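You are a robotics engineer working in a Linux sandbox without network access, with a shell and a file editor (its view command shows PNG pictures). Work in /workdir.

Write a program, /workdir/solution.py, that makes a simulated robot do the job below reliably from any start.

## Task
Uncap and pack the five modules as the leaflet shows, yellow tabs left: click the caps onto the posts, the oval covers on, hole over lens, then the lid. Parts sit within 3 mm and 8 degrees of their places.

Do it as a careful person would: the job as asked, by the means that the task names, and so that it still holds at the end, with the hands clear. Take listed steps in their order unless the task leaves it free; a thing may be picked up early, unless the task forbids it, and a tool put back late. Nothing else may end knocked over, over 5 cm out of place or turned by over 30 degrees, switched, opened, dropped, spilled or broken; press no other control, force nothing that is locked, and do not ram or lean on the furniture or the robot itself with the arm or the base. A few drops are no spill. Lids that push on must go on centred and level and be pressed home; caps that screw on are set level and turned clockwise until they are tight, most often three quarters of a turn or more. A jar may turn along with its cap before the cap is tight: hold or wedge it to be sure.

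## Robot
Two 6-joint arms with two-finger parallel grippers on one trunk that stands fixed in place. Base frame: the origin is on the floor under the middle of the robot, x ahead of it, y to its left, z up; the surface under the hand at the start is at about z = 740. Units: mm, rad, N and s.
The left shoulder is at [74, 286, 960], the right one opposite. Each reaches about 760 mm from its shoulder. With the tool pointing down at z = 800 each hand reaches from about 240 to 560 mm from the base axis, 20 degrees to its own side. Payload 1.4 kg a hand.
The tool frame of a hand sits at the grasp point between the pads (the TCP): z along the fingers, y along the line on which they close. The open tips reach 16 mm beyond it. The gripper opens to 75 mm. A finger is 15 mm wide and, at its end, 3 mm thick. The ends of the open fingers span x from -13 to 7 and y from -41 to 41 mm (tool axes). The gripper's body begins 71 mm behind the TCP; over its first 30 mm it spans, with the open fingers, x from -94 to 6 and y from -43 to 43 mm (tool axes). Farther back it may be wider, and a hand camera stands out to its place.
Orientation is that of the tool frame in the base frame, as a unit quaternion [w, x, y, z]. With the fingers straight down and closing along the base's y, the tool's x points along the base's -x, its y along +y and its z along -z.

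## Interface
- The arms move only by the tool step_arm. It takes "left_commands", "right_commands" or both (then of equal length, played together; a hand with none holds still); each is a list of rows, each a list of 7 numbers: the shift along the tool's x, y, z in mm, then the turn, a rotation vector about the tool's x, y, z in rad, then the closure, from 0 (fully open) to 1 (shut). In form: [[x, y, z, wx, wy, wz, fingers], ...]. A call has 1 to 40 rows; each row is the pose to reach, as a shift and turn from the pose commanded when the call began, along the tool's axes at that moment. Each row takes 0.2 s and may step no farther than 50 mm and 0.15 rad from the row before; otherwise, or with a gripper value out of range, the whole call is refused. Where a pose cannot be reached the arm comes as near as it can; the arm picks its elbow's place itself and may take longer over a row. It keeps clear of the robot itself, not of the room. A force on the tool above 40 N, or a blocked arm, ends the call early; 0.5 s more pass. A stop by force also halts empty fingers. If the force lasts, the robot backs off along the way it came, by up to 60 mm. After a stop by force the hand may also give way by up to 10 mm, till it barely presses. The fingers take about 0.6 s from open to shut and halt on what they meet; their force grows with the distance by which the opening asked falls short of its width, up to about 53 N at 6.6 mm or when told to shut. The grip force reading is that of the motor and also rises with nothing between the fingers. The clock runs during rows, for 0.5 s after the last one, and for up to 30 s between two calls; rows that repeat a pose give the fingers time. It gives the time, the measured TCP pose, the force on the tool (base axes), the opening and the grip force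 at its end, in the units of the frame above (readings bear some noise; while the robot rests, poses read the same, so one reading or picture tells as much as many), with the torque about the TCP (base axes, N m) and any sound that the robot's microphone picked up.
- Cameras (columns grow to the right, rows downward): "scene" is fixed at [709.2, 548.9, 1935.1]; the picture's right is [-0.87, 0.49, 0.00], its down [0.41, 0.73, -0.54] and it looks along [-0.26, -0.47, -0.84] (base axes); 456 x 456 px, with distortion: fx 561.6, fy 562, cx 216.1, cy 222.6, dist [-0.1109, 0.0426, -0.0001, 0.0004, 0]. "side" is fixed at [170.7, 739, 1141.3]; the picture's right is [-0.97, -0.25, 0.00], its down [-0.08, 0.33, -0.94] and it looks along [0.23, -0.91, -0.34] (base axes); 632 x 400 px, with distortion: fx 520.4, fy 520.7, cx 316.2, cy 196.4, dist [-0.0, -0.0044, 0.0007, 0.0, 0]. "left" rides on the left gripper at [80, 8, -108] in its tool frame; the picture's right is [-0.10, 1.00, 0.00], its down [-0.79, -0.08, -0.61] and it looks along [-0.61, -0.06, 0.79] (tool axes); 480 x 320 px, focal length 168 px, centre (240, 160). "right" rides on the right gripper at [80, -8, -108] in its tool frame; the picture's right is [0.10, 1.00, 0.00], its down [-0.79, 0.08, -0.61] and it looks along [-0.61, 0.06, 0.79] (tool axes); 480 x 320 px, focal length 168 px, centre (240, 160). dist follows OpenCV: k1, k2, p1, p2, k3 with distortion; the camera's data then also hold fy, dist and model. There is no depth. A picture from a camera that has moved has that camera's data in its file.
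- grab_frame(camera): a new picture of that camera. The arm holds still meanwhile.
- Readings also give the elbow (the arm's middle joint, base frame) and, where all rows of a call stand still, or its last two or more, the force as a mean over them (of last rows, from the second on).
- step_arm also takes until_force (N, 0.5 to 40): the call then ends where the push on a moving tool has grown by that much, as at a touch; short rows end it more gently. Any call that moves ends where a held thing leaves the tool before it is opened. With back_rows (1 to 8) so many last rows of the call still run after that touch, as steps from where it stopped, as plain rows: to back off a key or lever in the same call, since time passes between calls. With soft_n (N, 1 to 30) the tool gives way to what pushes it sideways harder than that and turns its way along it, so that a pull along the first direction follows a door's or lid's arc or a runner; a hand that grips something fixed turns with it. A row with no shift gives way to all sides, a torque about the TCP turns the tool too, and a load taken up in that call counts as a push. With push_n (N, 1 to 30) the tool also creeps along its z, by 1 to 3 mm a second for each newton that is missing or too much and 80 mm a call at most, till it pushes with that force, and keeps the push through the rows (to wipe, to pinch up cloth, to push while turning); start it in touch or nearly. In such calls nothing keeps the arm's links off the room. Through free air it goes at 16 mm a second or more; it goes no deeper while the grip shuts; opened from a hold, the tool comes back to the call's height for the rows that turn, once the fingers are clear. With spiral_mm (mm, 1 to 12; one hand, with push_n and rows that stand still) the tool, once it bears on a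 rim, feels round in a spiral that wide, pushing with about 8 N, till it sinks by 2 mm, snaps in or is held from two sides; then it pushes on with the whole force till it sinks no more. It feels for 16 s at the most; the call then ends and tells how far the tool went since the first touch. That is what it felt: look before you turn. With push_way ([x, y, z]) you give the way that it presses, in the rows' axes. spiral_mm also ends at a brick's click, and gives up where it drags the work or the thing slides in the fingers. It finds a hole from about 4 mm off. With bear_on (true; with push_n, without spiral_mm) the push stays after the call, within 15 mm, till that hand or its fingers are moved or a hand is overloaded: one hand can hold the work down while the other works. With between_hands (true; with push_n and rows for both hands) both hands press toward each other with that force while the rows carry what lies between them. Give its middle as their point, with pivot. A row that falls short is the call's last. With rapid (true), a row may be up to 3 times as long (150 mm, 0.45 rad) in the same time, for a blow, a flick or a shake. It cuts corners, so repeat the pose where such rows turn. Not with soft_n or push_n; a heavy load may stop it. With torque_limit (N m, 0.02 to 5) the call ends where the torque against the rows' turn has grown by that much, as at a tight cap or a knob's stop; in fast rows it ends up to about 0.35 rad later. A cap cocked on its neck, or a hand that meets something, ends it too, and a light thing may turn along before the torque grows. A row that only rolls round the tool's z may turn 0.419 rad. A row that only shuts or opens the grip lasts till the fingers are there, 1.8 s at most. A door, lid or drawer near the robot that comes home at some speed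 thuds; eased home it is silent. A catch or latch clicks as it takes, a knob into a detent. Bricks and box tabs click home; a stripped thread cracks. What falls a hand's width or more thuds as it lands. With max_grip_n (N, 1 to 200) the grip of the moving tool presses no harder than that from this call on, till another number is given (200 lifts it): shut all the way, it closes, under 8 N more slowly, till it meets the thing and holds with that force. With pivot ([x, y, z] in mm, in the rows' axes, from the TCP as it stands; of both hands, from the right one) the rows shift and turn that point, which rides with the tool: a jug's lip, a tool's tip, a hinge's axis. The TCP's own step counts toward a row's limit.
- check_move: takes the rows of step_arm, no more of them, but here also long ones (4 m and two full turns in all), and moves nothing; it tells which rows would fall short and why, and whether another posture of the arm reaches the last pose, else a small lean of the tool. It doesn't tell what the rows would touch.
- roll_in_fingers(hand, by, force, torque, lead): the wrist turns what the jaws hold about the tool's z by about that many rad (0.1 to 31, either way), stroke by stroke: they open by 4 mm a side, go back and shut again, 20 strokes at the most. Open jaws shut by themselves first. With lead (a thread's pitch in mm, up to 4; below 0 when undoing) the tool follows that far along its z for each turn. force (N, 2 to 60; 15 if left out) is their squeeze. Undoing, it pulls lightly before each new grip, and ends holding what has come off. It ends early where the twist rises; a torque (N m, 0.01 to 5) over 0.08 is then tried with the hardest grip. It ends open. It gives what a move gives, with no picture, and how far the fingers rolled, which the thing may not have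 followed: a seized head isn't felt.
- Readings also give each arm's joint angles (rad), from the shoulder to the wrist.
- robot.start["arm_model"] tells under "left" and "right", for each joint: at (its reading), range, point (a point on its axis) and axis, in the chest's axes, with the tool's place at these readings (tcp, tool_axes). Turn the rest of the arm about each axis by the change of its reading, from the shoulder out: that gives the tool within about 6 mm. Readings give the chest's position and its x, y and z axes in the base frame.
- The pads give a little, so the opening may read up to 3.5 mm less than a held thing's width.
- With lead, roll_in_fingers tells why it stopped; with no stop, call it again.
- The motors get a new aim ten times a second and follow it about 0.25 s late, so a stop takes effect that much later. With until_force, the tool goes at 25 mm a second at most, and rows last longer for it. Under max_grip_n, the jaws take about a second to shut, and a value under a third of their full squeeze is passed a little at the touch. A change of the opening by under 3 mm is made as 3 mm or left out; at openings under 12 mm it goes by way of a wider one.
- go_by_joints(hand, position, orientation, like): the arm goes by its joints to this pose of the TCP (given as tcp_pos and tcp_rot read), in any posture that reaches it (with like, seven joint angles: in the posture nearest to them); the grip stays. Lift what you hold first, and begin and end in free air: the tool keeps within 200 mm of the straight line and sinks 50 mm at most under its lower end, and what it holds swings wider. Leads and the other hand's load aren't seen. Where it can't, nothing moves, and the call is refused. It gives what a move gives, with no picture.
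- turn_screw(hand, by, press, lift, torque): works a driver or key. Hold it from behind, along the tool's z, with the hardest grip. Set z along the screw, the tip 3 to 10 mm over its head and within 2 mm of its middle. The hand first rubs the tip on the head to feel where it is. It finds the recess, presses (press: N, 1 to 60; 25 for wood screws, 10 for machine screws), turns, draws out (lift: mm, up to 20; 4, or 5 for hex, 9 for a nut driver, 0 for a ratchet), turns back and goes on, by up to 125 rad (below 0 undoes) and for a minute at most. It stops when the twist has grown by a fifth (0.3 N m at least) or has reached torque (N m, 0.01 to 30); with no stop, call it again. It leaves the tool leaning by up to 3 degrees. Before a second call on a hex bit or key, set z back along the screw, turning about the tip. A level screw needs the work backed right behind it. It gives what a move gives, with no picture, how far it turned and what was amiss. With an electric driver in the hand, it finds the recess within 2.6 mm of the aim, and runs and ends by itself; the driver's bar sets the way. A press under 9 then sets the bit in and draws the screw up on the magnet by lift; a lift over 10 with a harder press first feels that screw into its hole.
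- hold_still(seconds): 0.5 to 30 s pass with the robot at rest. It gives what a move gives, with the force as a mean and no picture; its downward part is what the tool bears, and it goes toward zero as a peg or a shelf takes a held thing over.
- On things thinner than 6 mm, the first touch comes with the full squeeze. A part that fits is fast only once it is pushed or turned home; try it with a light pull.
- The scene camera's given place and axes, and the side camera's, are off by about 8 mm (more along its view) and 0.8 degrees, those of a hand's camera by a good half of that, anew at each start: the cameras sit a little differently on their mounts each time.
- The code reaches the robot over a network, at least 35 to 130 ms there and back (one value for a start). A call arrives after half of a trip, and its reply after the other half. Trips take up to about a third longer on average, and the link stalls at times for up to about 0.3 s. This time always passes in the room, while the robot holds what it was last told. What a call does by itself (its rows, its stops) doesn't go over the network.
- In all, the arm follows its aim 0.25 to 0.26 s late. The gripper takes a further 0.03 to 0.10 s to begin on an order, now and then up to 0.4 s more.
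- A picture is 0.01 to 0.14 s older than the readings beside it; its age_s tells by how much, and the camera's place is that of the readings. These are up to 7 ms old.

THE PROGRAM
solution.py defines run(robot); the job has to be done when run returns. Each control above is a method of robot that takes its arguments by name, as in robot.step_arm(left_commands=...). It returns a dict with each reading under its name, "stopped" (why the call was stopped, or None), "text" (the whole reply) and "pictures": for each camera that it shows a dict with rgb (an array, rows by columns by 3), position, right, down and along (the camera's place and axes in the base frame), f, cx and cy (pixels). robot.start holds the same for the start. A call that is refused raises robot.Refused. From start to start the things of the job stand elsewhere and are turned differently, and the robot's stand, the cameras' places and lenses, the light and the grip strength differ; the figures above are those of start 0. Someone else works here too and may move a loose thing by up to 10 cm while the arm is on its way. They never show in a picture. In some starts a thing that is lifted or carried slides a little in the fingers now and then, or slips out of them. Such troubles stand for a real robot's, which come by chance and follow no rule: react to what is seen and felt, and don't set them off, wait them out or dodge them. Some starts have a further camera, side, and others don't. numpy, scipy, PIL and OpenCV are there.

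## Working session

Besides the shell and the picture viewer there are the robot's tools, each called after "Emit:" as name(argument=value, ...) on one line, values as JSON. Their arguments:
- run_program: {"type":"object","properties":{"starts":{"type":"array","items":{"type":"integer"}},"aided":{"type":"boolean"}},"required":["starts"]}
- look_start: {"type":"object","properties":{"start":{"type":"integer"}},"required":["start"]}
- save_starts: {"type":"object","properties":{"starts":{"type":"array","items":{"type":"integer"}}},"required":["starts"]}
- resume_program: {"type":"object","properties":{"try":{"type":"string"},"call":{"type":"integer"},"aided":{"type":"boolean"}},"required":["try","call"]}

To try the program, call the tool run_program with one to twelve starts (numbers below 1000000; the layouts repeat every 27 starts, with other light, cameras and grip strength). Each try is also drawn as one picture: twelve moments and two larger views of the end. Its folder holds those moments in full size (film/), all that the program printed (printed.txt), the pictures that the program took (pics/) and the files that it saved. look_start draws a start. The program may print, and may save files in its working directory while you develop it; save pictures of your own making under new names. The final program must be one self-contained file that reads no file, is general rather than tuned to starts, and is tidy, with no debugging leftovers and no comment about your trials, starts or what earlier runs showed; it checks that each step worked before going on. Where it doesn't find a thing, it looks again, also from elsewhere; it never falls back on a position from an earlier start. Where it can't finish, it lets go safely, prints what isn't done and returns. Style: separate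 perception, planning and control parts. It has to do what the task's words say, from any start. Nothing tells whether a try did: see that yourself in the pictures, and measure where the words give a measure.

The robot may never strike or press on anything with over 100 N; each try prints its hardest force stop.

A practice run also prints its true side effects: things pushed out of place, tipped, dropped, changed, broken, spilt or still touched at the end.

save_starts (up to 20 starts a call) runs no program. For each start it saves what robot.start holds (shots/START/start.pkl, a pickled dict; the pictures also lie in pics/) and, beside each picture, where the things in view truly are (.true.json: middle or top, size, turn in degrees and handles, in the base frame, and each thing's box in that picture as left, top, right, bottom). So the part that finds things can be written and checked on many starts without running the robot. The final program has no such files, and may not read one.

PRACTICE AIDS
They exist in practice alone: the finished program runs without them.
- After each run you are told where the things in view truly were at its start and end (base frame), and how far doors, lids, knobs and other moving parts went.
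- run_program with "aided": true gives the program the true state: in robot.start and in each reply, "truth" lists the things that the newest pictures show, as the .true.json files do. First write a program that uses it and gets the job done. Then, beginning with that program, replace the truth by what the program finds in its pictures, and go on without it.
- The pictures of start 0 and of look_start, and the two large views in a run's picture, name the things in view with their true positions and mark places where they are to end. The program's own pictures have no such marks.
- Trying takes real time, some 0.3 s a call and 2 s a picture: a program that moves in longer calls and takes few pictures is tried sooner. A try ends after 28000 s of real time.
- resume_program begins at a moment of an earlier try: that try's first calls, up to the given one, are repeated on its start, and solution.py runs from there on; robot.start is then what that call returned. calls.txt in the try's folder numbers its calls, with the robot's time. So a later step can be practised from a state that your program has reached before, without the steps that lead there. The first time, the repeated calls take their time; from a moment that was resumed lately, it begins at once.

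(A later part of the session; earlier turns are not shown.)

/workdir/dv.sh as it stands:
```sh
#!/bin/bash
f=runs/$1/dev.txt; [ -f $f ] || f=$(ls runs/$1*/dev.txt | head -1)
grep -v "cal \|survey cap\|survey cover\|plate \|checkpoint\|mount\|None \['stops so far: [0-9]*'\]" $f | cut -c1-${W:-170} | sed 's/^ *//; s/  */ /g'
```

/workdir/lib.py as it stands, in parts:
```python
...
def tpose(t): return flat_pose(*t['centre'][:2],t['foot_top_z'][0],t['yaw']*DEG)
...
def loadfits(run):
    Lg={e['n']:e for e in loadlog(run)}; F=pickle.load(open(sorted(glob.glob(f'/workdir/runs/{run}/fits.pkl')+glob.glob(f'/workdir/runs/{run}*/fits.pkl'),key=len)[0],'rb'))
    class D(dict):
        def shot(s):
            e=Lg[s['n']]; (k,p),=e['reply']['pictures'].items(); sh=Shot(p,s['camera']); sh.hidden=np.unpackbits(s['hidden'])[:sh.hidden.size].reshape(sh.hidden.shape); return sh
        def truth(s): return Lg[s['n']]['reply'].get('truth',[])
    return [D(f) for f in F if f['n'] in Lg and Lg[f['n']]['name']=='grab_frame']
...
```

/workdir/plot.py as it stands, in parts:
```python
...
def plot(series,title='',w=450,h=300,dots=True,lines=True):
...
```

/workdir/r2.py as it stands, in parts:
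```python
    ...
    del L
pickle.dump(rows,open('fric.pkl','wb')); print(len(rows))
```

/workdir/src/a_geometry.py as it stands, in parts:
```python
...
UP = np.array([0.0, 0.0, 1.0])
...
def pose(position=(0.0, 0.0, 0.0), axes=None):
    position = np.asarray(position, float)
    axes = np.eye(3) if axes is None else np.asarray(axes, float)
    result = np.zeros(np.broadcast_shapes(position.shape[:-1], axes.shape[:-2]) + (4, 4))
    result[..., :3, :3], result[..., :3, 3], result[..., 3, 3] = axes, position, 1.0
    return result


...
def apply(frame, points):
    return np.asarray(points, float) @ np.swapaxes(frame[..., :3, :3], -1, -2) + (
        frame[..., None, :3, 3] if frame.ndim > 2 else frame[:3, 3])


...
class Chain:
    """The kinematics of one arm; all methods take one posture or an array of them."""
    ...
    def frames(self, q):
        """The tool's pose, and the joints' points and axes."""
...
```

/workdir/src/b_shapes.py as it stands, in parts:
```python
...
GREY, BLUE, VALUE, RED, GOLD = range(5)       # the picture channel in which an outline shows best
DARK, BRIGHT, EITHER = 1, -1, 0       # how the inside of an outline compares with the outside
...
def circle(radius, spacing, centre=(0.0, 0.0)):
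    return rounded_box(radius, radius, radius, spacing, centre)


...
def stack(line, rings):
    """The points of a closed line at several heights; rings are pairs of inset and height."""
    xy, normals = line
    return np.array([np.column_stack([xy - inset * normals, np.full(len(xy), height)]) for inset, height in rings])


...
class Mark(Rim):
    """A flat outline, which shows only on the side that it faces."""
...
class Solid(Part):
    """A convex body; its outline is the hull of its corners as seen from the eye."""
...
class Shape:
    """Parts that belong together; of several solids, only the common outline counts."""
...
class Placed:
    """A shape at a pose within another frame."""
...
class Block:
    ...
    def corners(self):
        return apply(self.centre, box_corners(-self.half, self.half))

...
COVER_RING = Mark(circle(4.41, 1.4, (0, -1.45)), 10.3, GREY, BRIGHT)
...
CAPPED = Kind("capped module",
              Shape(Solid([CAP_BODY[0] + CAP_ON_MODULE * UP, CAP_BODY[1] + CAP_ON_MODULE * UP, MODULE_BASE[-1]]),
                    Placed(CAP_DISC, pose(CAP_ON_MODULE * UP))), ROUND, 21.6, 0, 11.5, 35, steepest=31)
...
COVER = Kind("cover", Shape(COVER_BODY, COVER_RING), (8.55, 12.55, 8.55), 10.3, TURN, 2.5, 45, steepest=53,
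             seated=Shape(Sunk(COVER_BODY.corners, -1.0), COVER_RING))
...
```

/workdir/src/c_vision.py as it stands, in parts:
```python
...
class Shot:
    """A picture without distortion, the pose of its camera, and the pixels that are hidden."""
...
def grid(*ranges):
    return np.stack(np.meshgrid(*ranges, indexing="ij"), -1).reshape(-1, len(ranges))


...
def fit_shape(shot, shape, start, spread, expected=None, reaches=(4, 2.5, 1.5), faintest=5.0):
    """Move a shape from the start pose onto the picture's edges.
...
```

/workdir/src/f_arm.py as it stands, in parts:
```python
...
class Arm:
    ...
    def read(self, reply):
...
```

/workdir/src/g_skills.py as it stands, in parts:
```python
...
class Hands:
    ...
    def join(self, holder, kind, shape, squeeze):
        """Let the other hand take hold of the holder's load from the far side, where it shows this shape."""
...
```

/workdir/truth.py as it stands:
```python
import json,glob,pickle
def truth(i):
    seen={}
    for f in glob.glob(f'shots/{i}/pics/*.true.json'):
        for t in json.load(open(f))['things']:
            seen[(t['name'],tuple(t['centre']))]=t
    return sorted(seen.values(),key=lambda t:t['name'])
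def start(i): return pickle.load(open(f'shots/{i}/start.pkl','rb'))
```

```bash
cd /workdir && cat > r3.py <<'E'
from lib import *
R=pickle.load(open('fric.pkl','rb'))
ch={s:Chain(start(0),s) for s in('left','right')}
import matplotlib; matplotlib.use('Agg'); import matplotlib.pyplot as plt
fig,ax=plt.subplots(2,3,figsize=(16,10))
D=[]
for r in R:
    if r['rest']<2: continue
    tool,points,axes=ch[r['side']].frames(r['q'])
    lever=apply(tool,np.array([[-44.,0,-130]]))-points
    load=-np.cross(axes,lever)[...,2]/300
    D.append((r['q'],r['q']-r['q0'],r['aim']-r['q'],load,r['aim']-r['aim0'],r['rows'],np.linalg.norm(r['force']),r['side']=='left'))
q,dq,lag,load,da,rows,F,left=[np.array(x) for x in zip(*D)]
pickle.dump((q,dq,lag,load,da,rows,F,left),open('fric2.pkl','wb'))
for k in range(6):
    a=ax.flat[k]
    for s,c in((1,'r'),(-1,'b')):
        m=(dq[:,k]*s>0.004)&(rows==2)&(F<8)
        a.plot(load[m,k] if k in(1,2,3,4) else q[m,k],lag[m,k]*1e3,c+'.',ms=2)
    a.set_title('J%d'%(k+1)); a.grid(); a.set_ylim(-50,50)
plt.tight_layout(); plt.savefig('v/a.png',dpi=75)
E
python r3.py
```

```text
Traceback (most recent call last):
  File "/workdir/r3.py", line 4, in <module>
    import matplotlib; matplotlib.use('Agg'); import matplotlib.pyplot as plt
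    ^^^^^^^^^^^^^^^^^
ModuleNotFoundError: No module named 'matplotlib'
```

View /workdir/v/a.png

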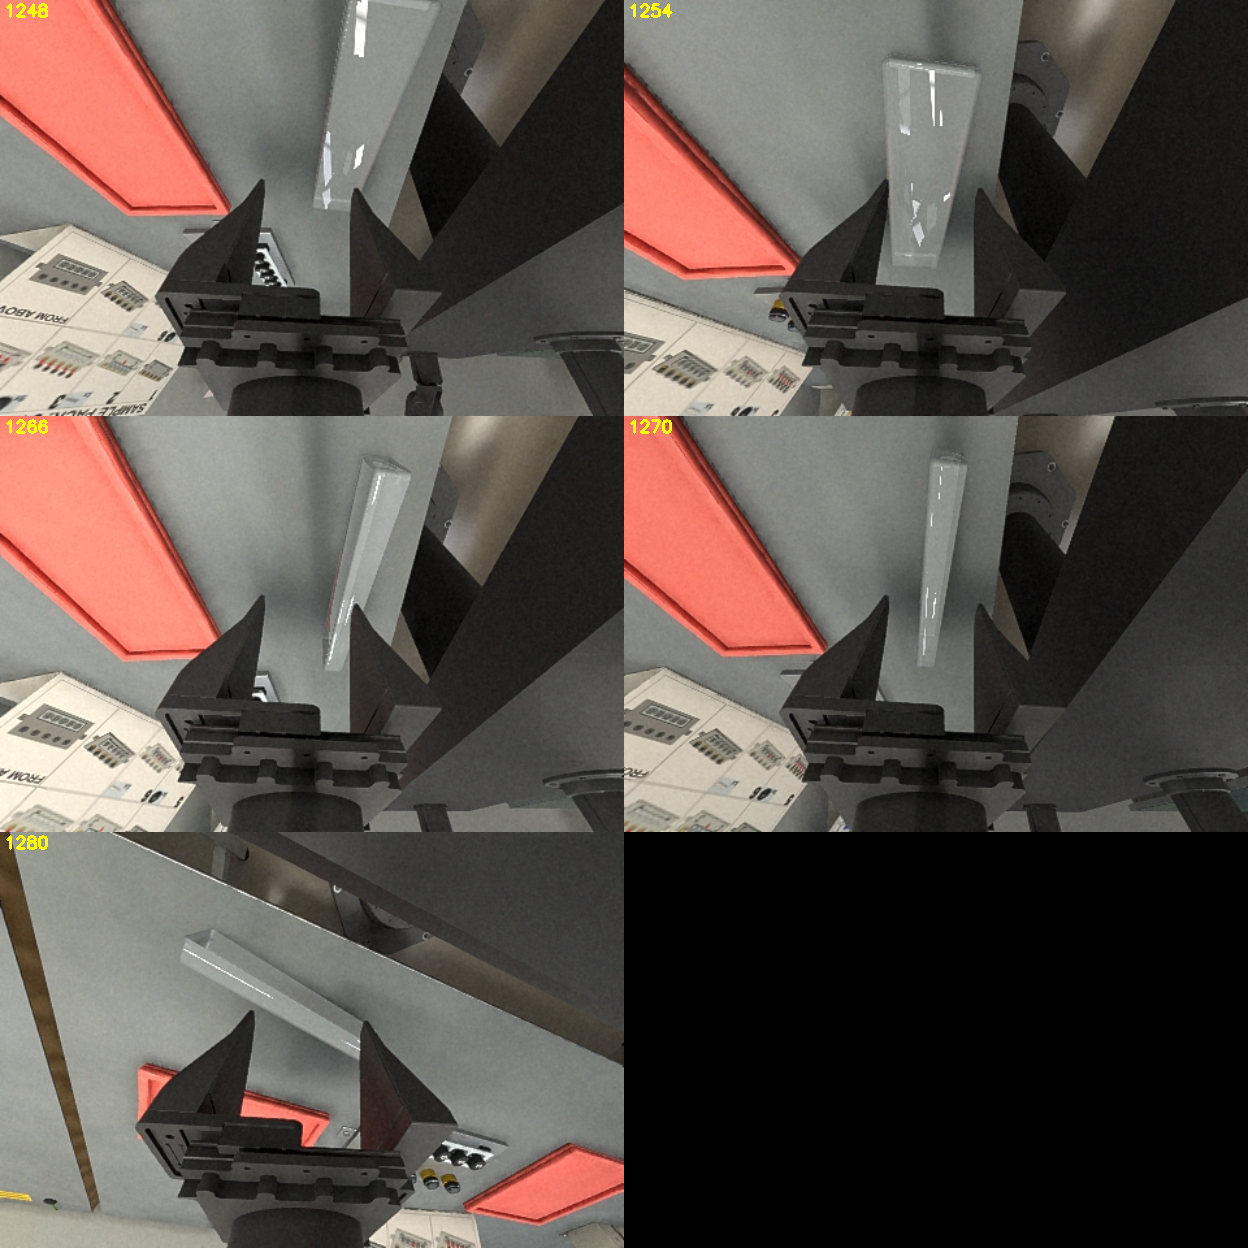

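```bash
cd /workdir && cat > r3.py <<'E'
from lib import *
R=pickle.load(open('fric.pkl','rb'))
ch={s:Chain(start(0),s) for s in('left','right')}
D=[]
for r in R:
    if r['rest']<2: continue
    tool,points,axes=ch[r['side']].frames(r['q'])
    lever=apply(tool,np.array([[-44.,0,-130]]))-points
    load=-np.cross(axes,lever)[...,2]/300
    D.append((r['q'],r['q']-r['q0'],r['aim']-r['q'],load,r['aim']-r['aim0'],r['rows'],np.linalg.norm(r['force']),r['side']=='left',r['run']))
q,dq,lag,load,da,rows,F,left,run=[np.array(x) for x in zip(*D)]
pickle.dump((q,dq,lag,load,da,rows,F,left,run),open('fric2.pkl','wb'))
for k in range(6):
  for name,sel in(('nudge',rows==2),('move',(rows>2)&(rows<12))):
    for s in(1,-1):
        m=(dq[:,k]*s>0.004)&sel&(F<8)&(lag[:,k]*s>0)
        x=load[m,k]; y=lag[m,k]*1e3*s
        e=np.percentile(x,[0,2,8,20,40,60,80,95,100])
        if k in(0,5): print('J%d'%(k+1),name,s,len(x),np.percentile(y,[10,50,90]).round(1)); continue
        print('J%d'%(k+1),name,'%2d'%s,len(x),' '.join('%.2f:%.0f±%.0f'%(np.median(x[b]),np.median(y[b]),1.48*np.median(abs(y[b]-np.median(y[b])))) for b in [(x>=lo)&(x<=hi) for lo,hi in zip(e[:-1],e[1:])]))
E
python r3.py
```

```text
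J1 nudge 1 569 [4.4 6.9 9.8]
J1 nudge -1 626 [ 5.2  8.3 11.2]
J1 move 1 1227 [ 3.   6.5 10.9]
J1 move -1 943 [ 2.7  6.7 12. ]
J2 nudge  1 991 0.67:18±5 0.95:18±6 1.04:21±4 1.32:28±8 1.42:31±8 1.53:32±7 1.62:31±8 1.70:34±8
J2 nudge -1 562 0.62:18±5 0.75:23±5 0.95:25±6 1.04:28±5 1.24:34±5 1.43:38±6 1.60:38±6 1.69:36±7
J2 move  1 2022 0.72:16±5 0.89:18±4 1.00:20±5 1.14:21±4 1.33:25±5 1.49:27±6 1.63:30±7 1.73:32±8
J2 move -1 1496 0.64:13±5 0.85:21±7 0.98:24±6 1.15:28±7 1.34:33±6 1.48:36±7 1.61:35±7 1.71:36±8
J3 nudge  1 1052 0.54:10±4 0.63:10±3 0.68:9±6 0.72:10±5 0.77:11±7 0.82:11±7 0.86:9±6 0.91:9±9
J3 nudge -1 1038 0.56:15±4 0.67:14±7 0.69:16±6 0.73:18±7 0.79:15±7 0.83:17±7 0.87:18±8 0.90:15±8
J3 move  1 1795 0.48:11±3 0.56:12±4 0.62:12±4 0.68:13±5 0.73:14±6 0.80:14±8 0.88:12±8 0.98:10±6
J3 move -1 1583 0.54:17±4 0.59:17±3 0.63:17±4 0.68:17±5 0.73:18±5 0.81:19±7 0.87:21±11 0.99:20±10
J4 nudge  1 139 -0.11:8±0 -0.06:8±5 -0.02:8±2 0.01:9±3 0.25:13±7 0.29:19±9 0.30:20±11 0.31:11±12
J4 nudge -1 436 -0.07:8±2 -0.06:7±4 -0.02:10±3 0.01:10±4 0.06:9±6 0.29:15±9 0.30:12±7 0.31:18±11
J4 move  1 1153 -0.09:20±5 -0.07:19±4 -0.03:18±6 -0.01:18±6 0.01:20±6 0.04:20±7 0.09:21±8 0.28:20±8
J4 move -1 2565 -0.06:16±5 -0.02:20±7 -0.01:21±8 0.01:22±8 0.03:21±7 0.11:19±7 0.28:25±9 0.30:21±10
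J5 nudge  1 122 -0.04:14±10 -0.02:11±12 -0.01:15±6 0.01:16±6 0.03:12±10 0.04:11±4 0.05:9±6 0.06:16±13
J5 nudge -1 149 -0.02:11±11 -0.00:14±11 0.01:7±5 0.02:15±5 0.04:18±4 0.04:16±3 0.05:16±3 0.06:14±5
J5 move  1 1132 -0.05:15±4 -0.02:16±3 -0.01:15±3 -0.00:14±4 0.00:14±4 0.03:15±4 0.04:16±5 0.05:17±3
J5 move -1 777 -0.03:13±4 -0.01:16±3 -0.00:14±4 0.00:11±4 0.01:14±5 0.04:19±7 0.05:17±5 0.07:17±4
J6 nudge 1 462 [ 5.6 12.1 18.4]
J6 nudge -1 379 [ 9.  14.7 22.3]
J6 move 1 1385 [ 6.7 12.5 18. ]
J6 move -1 871 [ 8.1 12.7 18.2]
```

```bash
cd /workdir && cat q7.py; ./dv.sh 044_start16 | grep -n -B8 -A14 "closed.*\n\|TROUBLE" | sed -n 1,60p
```

```text
import re,glob,numpy as np,collections
np.set_printoptions(precision=1,suppress=True,linewidth=170)
for f in sorted(glob.glob('runs/04[234]_*/dev.txt')):
    last=None; D=collections.defaultdict(list); H=[]
    L=open(f).read().split('\n')
    for i,l in enumerate(L):
        m=re.search(r'sight (capped module|module|cover|cap|blister) .*err \[(.*?)\]',l)
        if m: last=(m[1],np.array(m[2].split(),float))
        if 'settled' in l and last: D[last[0]].append(last[1][2]); last=None
    g=[float(l.split('gap')[1].split()[0]) for l in L if 'touch: gap' in l]
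    ft=[float(l.split('[')[1].split(']')[0].split()[2]) for l in L if l.strip().startswith('foot')]
    if g: print(f[5:-8].ljust(12),*['%s %.1f/%.1f'%(k[:6],np.mean(v),np.std(v)) for k,v in D.items()],'gap %.1f/%.1f'%(np.mean(g),np.std(g)),'foot %.1f'%np.mean(ft or [0]),sep=' | ')
123-304 sight capped module [343.5 309. 752.1] yaw -4 err [-0.5 -1. 4.1] yaw -0.0 
124-settled [ 0.48 0.38 -1.37]
125-# 306 step_arm None ['heard: pop']
126-closed 24.9 expected 24.8
127-in hand 1 [ 0.16 0.03 -1.25] [-0.04 -1.46 0. ] askew -0.0
128-308 held capped module [343.3 308.8 776. ] yaw -4 err [-0.9 -1.1 28. ] yaw 0.0 
129-meeting [380. 0. 870.] [-0.17 0.96 0.22]
130-
131:TROUBLE the capped module has shifted in the fingers
132-plan capped module left cost 0.0 final False lean 0 askew -0 open 36.8 None
133-322 recognise capped module [410.3 356.1 749. ] yaw 2 err [ 0.3 -1.9 1. ] yaw -0.0 
134-324 sight capped module [408.8 356.9 753. ] yaw 2 err [-1.2 -1.1 5. ] yaw -0.0 
135-326 sight capped module [408. 357.6 753.7] yaw 2 err [-2. -0.4 5.7] yaw -0.0 
136-settled [-0.21 -0. -0.51]
137-closed 24.9 expected 24.8
138-in hand 1 [ 0.32 0.04 -0.17] [-0.16 -1.13 -0. ] askew -0.0
139-330 held capped module [406.5 357.3 775. ] yaw 2 err [-2.7 -0.6 7. ] yaw 0.0 
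140-meeting [380. 0. 870.] [-0.17 0.96 0.22]
141-in hand 1 [-0.05 0.01 -0.02] [-0.09 -0.19 0. ] askew -0.0
142-333 held capped module [382.8 0.3 867.2] yaw -29 err [-2.1 3.9 1.4] yaw 0.0 
143-taker sees [ 1.03 0.37 0.3 0.04 -0.22 118.51] [0.2 0.19 2.81]
144-taker sees [ 0.8 0.38 0.51 0.04 -0.25 118.39] [0.16 0.21 2.56]
145-touch: gap 1.9 holder moved [-0.38 -0.17 -0.03] [-0.1 -5.5 -2.5] [ 1.6 3. -2.5]
--
214-# 494 step_arm None ['heard: snap']
215-push 14 [ 1. 0.6 16.4] [ 469.36 -111.61 776. ] 24.6
216-in hand 1 [-0.02 -0.02 -0.21] [0.09 0.31 0. ] askew 0.0
217-496 held cap [ 469.6 -109.6 762.3] yaw 135 err [-0.4 0.4 0.7] yaw -0.0 
218-DOWN cap [ 0.3 -0.1 0.6 0.1 0.3 0.3] 0.6 1
219-plan capped module left cost 0.0 final False lean 0 askew -0 open 36.8 None
220-505 recognise overturned cover [312.2 39.3 739.6] yaw -11 err [-222.8 198.3 -0.3] yaw -49.0 
221-
222:TROUBLE what seemed a capped module is a overturned cover
223-
224:TROUBLE no cap is in sight
225-found capped module [] of 37
226-539 survey lid [ 269.1 -337. 738.2] yaw 77 
227-539 survey overturned cover [315.2 38.2 739.6] yaw -4 err [-219.8 197.2 -0.2] yaw -42.0 
228-539 survey module [316.9 -85.7 741.1] yaw -68 err [-0.1 0.3 1.1] yaw -8.3 front 1.00
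229-539 survey module [316.2 -22. 740.5] yaw -74 err [0.2 1. 0.5] yaw 5.3 front 1.00
230-539 survey module [314.4 99.5 741.2] yaw 148 err [-0.6 1.5 1.2] yaw 4.3 front 1.00
231-539 survey module [497.6 156.5 740.7] yaw -18 err [1.6 1.4 0.7] yaw 2.4 front 1.00
232-found capped module [] of 41
233-573 survey lid [ 269.9 -335.9 739.3] yaw 77 
234-573 survey overturned cover [315.3 36.3 739.7] yaw -17 err [-219.7 195.3 -0.2] yaw -54.7 
235-573 survey module [316.6 -87. 741.8] yaw -61 err [-0.4 -0.9 1.8] yaw -0.7 front 1.00
236-573 survey module [317. -24.1 740.2] yaw -76 err [ 1. -1.2 0.2] yaw 2.9 front 1.00
237-573 survey module [314.4 97.4 741.7] yaw 142 err [-0.6 -0.6 1.7] yaw -2.3 front 1.00
238-573 survey module [497.6 156.9 740.8] yaw -21 err [1.6 1.9 0.8] yaw -0.6 front 1.00
239-
240:TROUBLE no cap is in sight
241-found capped module [] of 51
242-607 survey lid [ 267.5 -337.9 739.8] yaw 77 
243-607 survey overturned cover [314.5 35. 739.3] yaw -17 err [-220.5 194. -0.5] yaw -54.6 
244-607 survey module [316.3 -85.4 741.5] yaw -60 err [-0.7 0.6 1.5] yaw -0.3 front 1.00
245-607 survey module [315.9 -22.7 740.8] yaw -77 err [-0.1 0.2 0.8] yaw 2.1 front 1.00
246-607 survey module [313.6 98.6 741.5] yaw 141 err [-1.4 0.7 1.5] yaw -3.3 front 1.00
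247-607 survey module [496.4 154.5 740.9] yaw -22 err [ 0.4 -0.5 0.9] yaw -2.3 front 1.00
248-found capped module [] of 38
249-641 survey lid [ 269.5 -336.6 738.6] yaw 77 grep: warning: stray \ before n
```

```bash
cd /workdir && sed -n 60,150p src/b_shapes.py | grep -n "class \|def " ; cat > r4.py <<'E'
from lib import *
import glob
def capped(d,dd):
    body = stack(circle(12.29+d, 1.6), [(2.54, 10.6), (0.23, 6.4), (0, 5.0), (0, 0)])
    base = stack(circle(12.5+d, 1.6), [(0, 0)])
    return Shape(Solid([body[0] + 11 * UP, body[1] + 11 * UP, base[-1]]), Placed(Mark(circle(6.79+dd, 2.0), 10.6, GREY, BRIGHT), pose(11 * UP)))
V=[]
for run in ('044_start9','044_start10','044_start13','044_start20','044_start11','044_start14','043_start7','043_start1'):
    F=loadfits(run)
    for f in F:
        if f['by']!='refine' or f['shape'].corners.shape!=CAPPED.shape.corners.shape or not np.allclose(f['shape'].corners,CAPPED.shape.corners): continue
        T=[t for t in f.truth() if t['name'].startswith('sample')]
        if not T: continue
        t=min(T,key=lambda t:np.linalg.norm(t['centre'][:2]-f['pose'][:2,3]))
        if t['foot_top_z'][0]>750 or f['pose'][2,3]>760: continue
        sh=f.shot(); V.append((run,sh.rgb.astype(np.uint8),sh.camera,sh.hidden,f['pose'],tpose(t)))
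    del F
pickle.dump(V,open('capped.pkl','wb')); print(len(V))
E
python r4.py; cat > r5.py <<'E'
from lib import *
exec(open('r4.py').read().split('V=[]')[0])
V=pickle.load(open('capped.pkl','rb'))
S=[]
for run,rgb,cam,hid,T,Tt in V:
    sh=Shot(dict(rgb=rgb,f=168,cx=240,cy=160),cam); sh.hidden=hid; S.append((run,sh,T,Tt))
for d,dd in((0,0),(.15,0),(.25,0),(.35,0),(.25,.1),(.25,.2)):
    shp=capped(d,dd); E=[]
    for run,sh,T,Tt in S:
        f=fit_shape(sh,shp,T,[8,8,8,.008,.008,.2],reaches=(2,1.5,1.5))
        E.append((np.linalg.norm(sh.eye-Tt[:3,3]),f.pose[2,3]-Tt[2,3],f.share))
    E=np.array(E); runs=np.array([s[0] for s in S])
    print(d,dd,*['%d-%d: %.1f±%.1f'%(a,b,E[m,1].mean(),E[m,1].std()) for a,b in((0,160),(160,175),(175,250)) for m in [(E[:,0]>a)&(E[:,0]<=b)] if m.any()],'share %.3f'%E[:,2].mean(), np.array([E[(runs==r)&(E[:,0]<175),1].mean() for r in np.unique(runs)]).round(1))
E
python r5.py
```

```text
4:class Rim(Part):
7:    def __init__(self, line, low, high, channel, polarity, far_side=False):
12:    def outline(self, eye):
19:class Mark(Rim):
22:    def __init__(self, line, height, channel, polarity, facing=1):
26:    def outline(self, eye):
32:class Solid(Part):
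35:    def __init__(self, corners, count=44, channel=VALUE, polarity=DARK):
39:    def flatten(self, eye, points):
46:    def outline(self, eye):
55:    def overlaps(self, eye, points, margin=0.8):
61:class Sunk(Solid):
64:    def __init__(self, corners, flange):
68:    def outline(self, eye):
75:class Shape:
78:    def __init__(self, *parts):
82:    def edges(self, eye):
147
0 0 160-175: 3.1±1.8 175-250: 3.4±1.9 share 0.880 [2.3 2.5 5.7 5.5 nan 1.5 nan nan]
0.15 0 160-175: 2.3±1.7 175-250: 2.4±1.9 share 0.884 [1.4 1.8 4.8 4.6 nan 0.6 nan nan]/workdir/r5.py:13: RuntimeWarning: Mean of empty slice.
  print(d,dd,*['%d-%d: %.1f±%.1f'%(a,b,E[m,1].mean(),E[m,1].std()) for a,b in((0,160),(160,175),(175,250)) for m in [(E[:,0]>a)&(E[:,0]<=b)] if m.any()],'share %.3f'%E[:,2].mean(), np.array([E[(runs==r)&(E[:,0]<175),1].mean() for r in np.unique(runs)]).round(1))
numpy/_core/_methods.py:144: RuntimeWarning: invalid value encountered in scalar divide
  ret = ret.dtype.type(ret / rcount)
Traceback (most recent call last):
  File "/workdir/r5.py", line 8, in <module>
    shp=capped(d,dd); E=[]
  File "<string>", line 6, in capped
  File "/workdir/src/b_shapes.py", line 95, in __init__
    self.corners, self.count = np.reshape(corners, (-1, 3)), count
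                               ~~~~~~~~~~^^^^^^^^^^^^^^^^^^
ValueError: setting an array element with a sequence. The requested array has an inhomogeneous shape after 1 dimensions. The detected shape was (3,) + inhomogeneous part.
```

```bash
cd /workdir && python q7.py; sed -i 's/circle(12.29+d, 1.6)/circle(12.29+d, 1.6*(12.29+d)\/12.4)/; s/circle(12.5+d, 1.6)/circle(12.5+d, 1.6*(12.5+d)\/12.4)/' r4.py; python r5.py 2>/dev/null; grep -n -A8 "^def circle" src/b_shapes.py
```

```text
042_start3   | bliste -0.6/0.0 | capped 2.3/1.0 | cap 1.8/0.0 | module 0.6/1.1 | cover 2.8/0.7 | gap -0.2/0.3 | foot -1.4
042_start6   | bliste -0.4/0.0 | capped 2.6/1.0 | cap -0.5/0.4 | module 0.9/0.9 | cover 1.3/1.3 | gap 1.7/0.2 | foot -1.4
043_start0   | bliste -0.1/0.0 | capped 4.4/1.6 | cap 1.6/0.5 | module 1.7/0.8 | cover 0.9/0.8 | gap 2.1/0.8 | foot -1.8
043_start1   | bliste -2.0/0.0 | capped 1.7/0.7 | cap 2.7/0.2 | module 1.3/0.7 | cover 1.9/0.9 | gap -0.5/1.5 | foot -1.7
043_start7   | bliste -0.7/0.0 | capped 2.3/0.8 | module 0.2/1.2 | cover -0.5/1.2 | gap 0.4/0.8 | foot -1.6
043_start8   | bliste -2.1/0.0 | capped 3.0/1.1 | cap 1.5/0.3 | module 1.3/0.4 | cover 1.0/1.7 | gap 1.2/0.4 | foot -1.1
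044_start10  | bliste 2.2/0.0 | capped 3.3/1.3 | cap 1.4/1.2 | module 1.5/0.1 | cover 1.5/1.7 | gap 0.0/0.6 | foot -1.7
044_start11  | bliste -0.5/0.0 | capped 3.9/0.8 | module 1.3/0.4 | cover 1.9/1.4 | gap 0.7/0.4 | foot -1.8
044_start13  | bliste -0.8/0.0 | capped 3.8/1.2 | cap 0.9/0.4 | module 1.5/0.6 | cover 1.9/2.3 | gap -0.1/0.4 | foot -1.5
044_start14  | bliste -1.3/0.0 | capped 2.8/1.2 | cap 0.8/0.0 | module 0.7/1.0 | cover 0.9/0.5 | gap 0.2/0.1 | foot -0.6
044_start15  | bliste -1.0/0.0 | capped 3.2/1.1 | cap 1.9/0.0 | module 0.8/0.5 | cover 4.3/1.2 | gap -0.2/0.1 | foot -1.9
044_start16  | bliste 0.9/0.0 | capped 4.7/1.7 | cap 2.9/0.0 | module 1.7/0.9 | cover 2.0/0.6 | gap 2.1/0.7 | foot -1.0
044_start20  | bliste 0.8/0.0 | capped 2.6/1.3 | cap 0.7/1.0 | module 1.2/0.3 | cover 2.2/1.4 | gap -0.1/0.9 | foot -2.3
044_start9   | bliste -0.4/0.0 | capped 3.9/1.3 | module 1.4/0.5 | cover 1.6/1.9 | gap 1.1/0.2 | foot -1.3
0 0 160-175: 3.1±1.8 175-250: 3.4±1.9 share 0.880 [2.3 2.5 5.7 5.5 nan 1.5 nan nan]
0.15 0 160-175: 2.3±1.7 175-250: 2.4±1.9 share 0.884 [1.4 1.8 4.8 4.6 nan 0.6 nan nan]
0.25 0 160-175: 1.8±1.7 175-250: 1.8±2.0 share 0.884 [ 0.8  1.3  4.1  4.   nan -0.   nan  nan]
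0.35 0 160-175: 1.3±1.5 175-250: 1.2±2.0 share 0.884 [0.4 0.8 3.5 3.4 nan 0.1 nan nan]
0.25 0.1 160-175: 1.3±1.6 175-250: 1.2±1.9 share 0.881 [ 0.3  0.8  3.6  3.3  nan -0.6  nan  nan]
0.25 0.2 160-175: 0.8±1.4 175-250: 0.6±1.9 share 0.877 [-0.   0.3  3.1  2.7  nan -0.1  nan  nan]
29:def circle(radius, spacing, centre=(0.0, 0.0)):
30-    return rounded_box(radius, radius, radius, spacing, centre)
31-
32-
33-def polygon(corners, spacing):
34-    points, normals = [], []
35-    for a, b in zip(np.array(corners), np.roll(corners, -1, axis=0)):
36-        length = np.linalg.norm(b - a)
37-        count = max(1, int(round(length / spacing)))
```

```bash
cd /workdir && cat > r6.py <<'E'
from lib import *
for run in ('044_start9','044_start13','044_start15','044_start16'):
    F=loadfits(run); out=[]
    for f in F:
        if f['by']!='refine' or f['shape'].corners.shape!=COVER.shape.corners.shape or not np.allclose(f['shape'].corners,COVER.shape.corners): continue
        if f['pose'][2,3]<756 or np.sqrt(f['spread'][0,0])>0.3: continue
        sh=f.shot(); r=fit_shape(sh,COVER_RING,f['start'],f['spread'],f['expected'],(3,2,1.5))
        if f['share']<0.66 or r.share<0.8: out.append('%d %.2f ring %.2f/%d d%.1f'%(f['n'],f['share'],r.share,r.matched,np.linalg.norm((r.pose-f['start'])[:3,3])))
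    print(run,out)
    del F
E
python r6.py
```

```text
044_start9 ['803 0.64 ring 0.95/19 d0.1', '823 0.64 ring 0.95/19 d0.1', '843 0.64 ring 0.95/19 d0.0', '909 0.64 ring 0.95/19 d0.0', '938 0.64 ring 0.95/19 d0.0', '962 0.64 ring 0.95/19 d0.1', '964 0.62 ring 0.90/18 d0.0', '1036 0.66 ring 0.90/18 d0.0', '1041 0.63 ring 0.90/18 d0.1', '1046 0.63 ring 0.90/18 d0.0', '1051 0.63 ring 0.90/18 d0.1', '1053 0.62 ring 0.95/19 d0.1', '1068 0.63 ring 0.90/18 d0.1', '1074 0.66 ring 0.90/18 d0.1', '1078 0.63 ring 0.90/18 d0.1', '1080 0.63 ring 0.90/18 d0.1', '1086 0.66 ring 0.95/19 d0.1', '1106 0.57 ring 0.80/16 d0.4', '1147 1.00 ring 0.00/0 d0.0', '1157 0.88 ring 0.00/0 d0.0', '1159 0.50 ring 0.00/0 d0.0', '1194 0.65 ring 0.90/18 d0.0', '1203 0.65 ring 0.90/18 d0.1', '1217 0.65 ring 0.90/18 d0.1', '1236 0.65 ring 0.90/18 d0.1', '1238 0.65 ring 0.90/18 d0.1', '1320 0.77 ring 0.65/13 d0.1', '1327 0.74 ring 0.65/13 d0.4', '1329 0.62 ring 0.75/15 d0.2', '1336 0.67 ring 0.65/13 d0.1', '1342 0.59 ring 0.55/11 d0.3']
044_start13 ['853 0.61 ring 1.00/20 d2.6', '855 0.61 ring 0.90/18 d0.1', '860 0.58 ring 0.90/18 d0.2', '888 0.90 ring 0.00/0 d0.0', '904 0.65 ring 0.95/19 d0.2', '910 0.65 ring 1.00/20 d0.2', '917 0.65 ring 0.90/18 d0.1', '931 0.65 ring 0.85/17 d0.1', '964 0.64 ring 0.85/17 d0.2', '968 0.64 ring 0.85/17 d0.4', '981 0.64 ring 0.95/19 d0.1', '988 0.57 ring 0.95/19 d0.2', '1004 0.68 ring 0.25/5 d1.7', '1033 0.62 ring 0.85/17 d0.1', '1035 0.66 ring 0.90/18 d0.0', '1062 0.63 ring 0.90/18 d0.0', '1067 0.63 ring 0.90/18 d0.1', '1075 0.61 ring 0.90/18 d0.1', '1080 0.65 ring 0.90/18 d0.1', '1082 0.66 ring 0.90/18 d0.1', '1089 0.66 ring 0.90/18 d0.1', '1091 0.63 ring 0.90/18 d0.0', '1101 0.63 ring 0.90/18 d0.1', '1107 0.63 ring 0.90/18 d0.1', '1109 0.63 ring 0.90/18 d0.1', '1116 0.66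 ring 0.90/18 d0.1', '1118 0.66 ring 0.90/18 d0.1', '1126 0.66 ring 0.90/18 d0.1', '1135 0.66 ring 0.90/18 d0.2', '1137 0.63 ring 0.90/18 d0.0', '1139 0.63 ring 0.90/18 d0.1', '1148 0.66 ring 0.90/18 d0.2', '1159 0.66 ring 0.85/17 d0.2', '1161 0.61 ring 0.85/17 d0.2', '1167 0.63 ring 0.95/19 d0.1', '1170 0.66 ring 0.95/19 d0.2', '1475 0.24 ring 0.35/7 d2.3', '1477 0.63 ring 0.60/12 d0.0', '1479 0.67 ring 0.75/15 d0.2', '1485 0.67 ring 0.65/13 d0.4', '1492 0.67 ring 0.60/12 d0.1', '1499 0.64 ring 0.65/13 d0.3', '1506 0.66 ring 0.55/11 d0.1', '1509 0.60 ring 0.75/15 d0.2']
044_start15 ['806 0.66 ring 0.90/18 d0.2', '890 0.63 ring 0.95/19 d0.2', '901 0.63 ring 1.00/20 d0.1', '911 0.63 ring 0.95/19 d0.1', '918 0.63 ring 0.95/19 d0.1', '1057 0.82 ring 0.60/12 d0.3', '1064 0.82 ring 0.75/15 d0.3', '1066 0.68 ring 0.70/14 d0.2', '1073 0.55 ring 0.80/16 d0.1', '2092 0.63 ring 0.90/18 d0.1', '2101 0.63 ring 0.90/18 d0.1', '2108 0.63 ring 0.90/18 d0.1', '2115 0.61 ring 0.90/18 d0.1', '2122 0.63 ring 0.85/17 d0.1', '2129 0.63 ring 0.90/18 d0.1', '2140 0.63 ring 0.90/18 d0.1', '2146 0.63 ring 0.90/18 d0.1', '2150 0.66 ring 0.85/17 d0.1', '2156 0.66 ring 0.90/18 d0.1', '2168 0.63 ring 0.90/18 d0.1', '2174 0.63 ring 0.90/18 d0.1', '2181 0.63 ring 0.90/18 d0.1', '2195 0.66 ring 0.90/18 d0.1', '2203 0.66 ring 0.90/18 d0.1', '2205 0.66 ring 0.90/18 d0.1', '2207 0.63 ring 0.90/18 d0.1', '2210 0.63 ring 0.90/18 d0.1', '2212 0.63 ring 0.90/18 d0.1', '2218 0.63 ring 0.90/18 d0.2']
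044_start16 ['2007 0.95 ring 0.25/5 d0.1', '2016 0.65 ring 0.90/18 d0.1', '2018 0.65 ring 0.90/18 d0.0', '2025 0.65 ring 0.90/18 d0.0', '2032 0.65 ring 0.90/18 d0.0', '2037 0.65 ring 0.90/18 d0.0', '2050 0.65 ring 0.90/18 d0.0', '2057 0.65 ring 0.90/18 d0.0', '2065 0.65 ring 0.90/18 d0.0', '2068 0.65 ring 0.90/18 d0.1', '2430 0.87 ring 0.00/0 d0.0', '2440 0.92 ring 0.00/0 d0.0', '2442 0.42 ring 0.00/0 d0.0', '2634 0.66 ring 0.90/18 d0.1', '2642 0.66 ring 0.90/18 d0.0', '2657 0.66 ring 0.90/18 d0.0', '2663 0.66 ring 0.90/18 d0.0', '2669 0.66 ring 0.90/18 d0.0', '2685 0.66 ring 0.90/18 d0.0', '2700 0.66 ring 0.90/18 d0.0', '2702 0.66 ring 0.90/18 d0.0', '2713 0.66 ring 0.90/18 d0.0']
```

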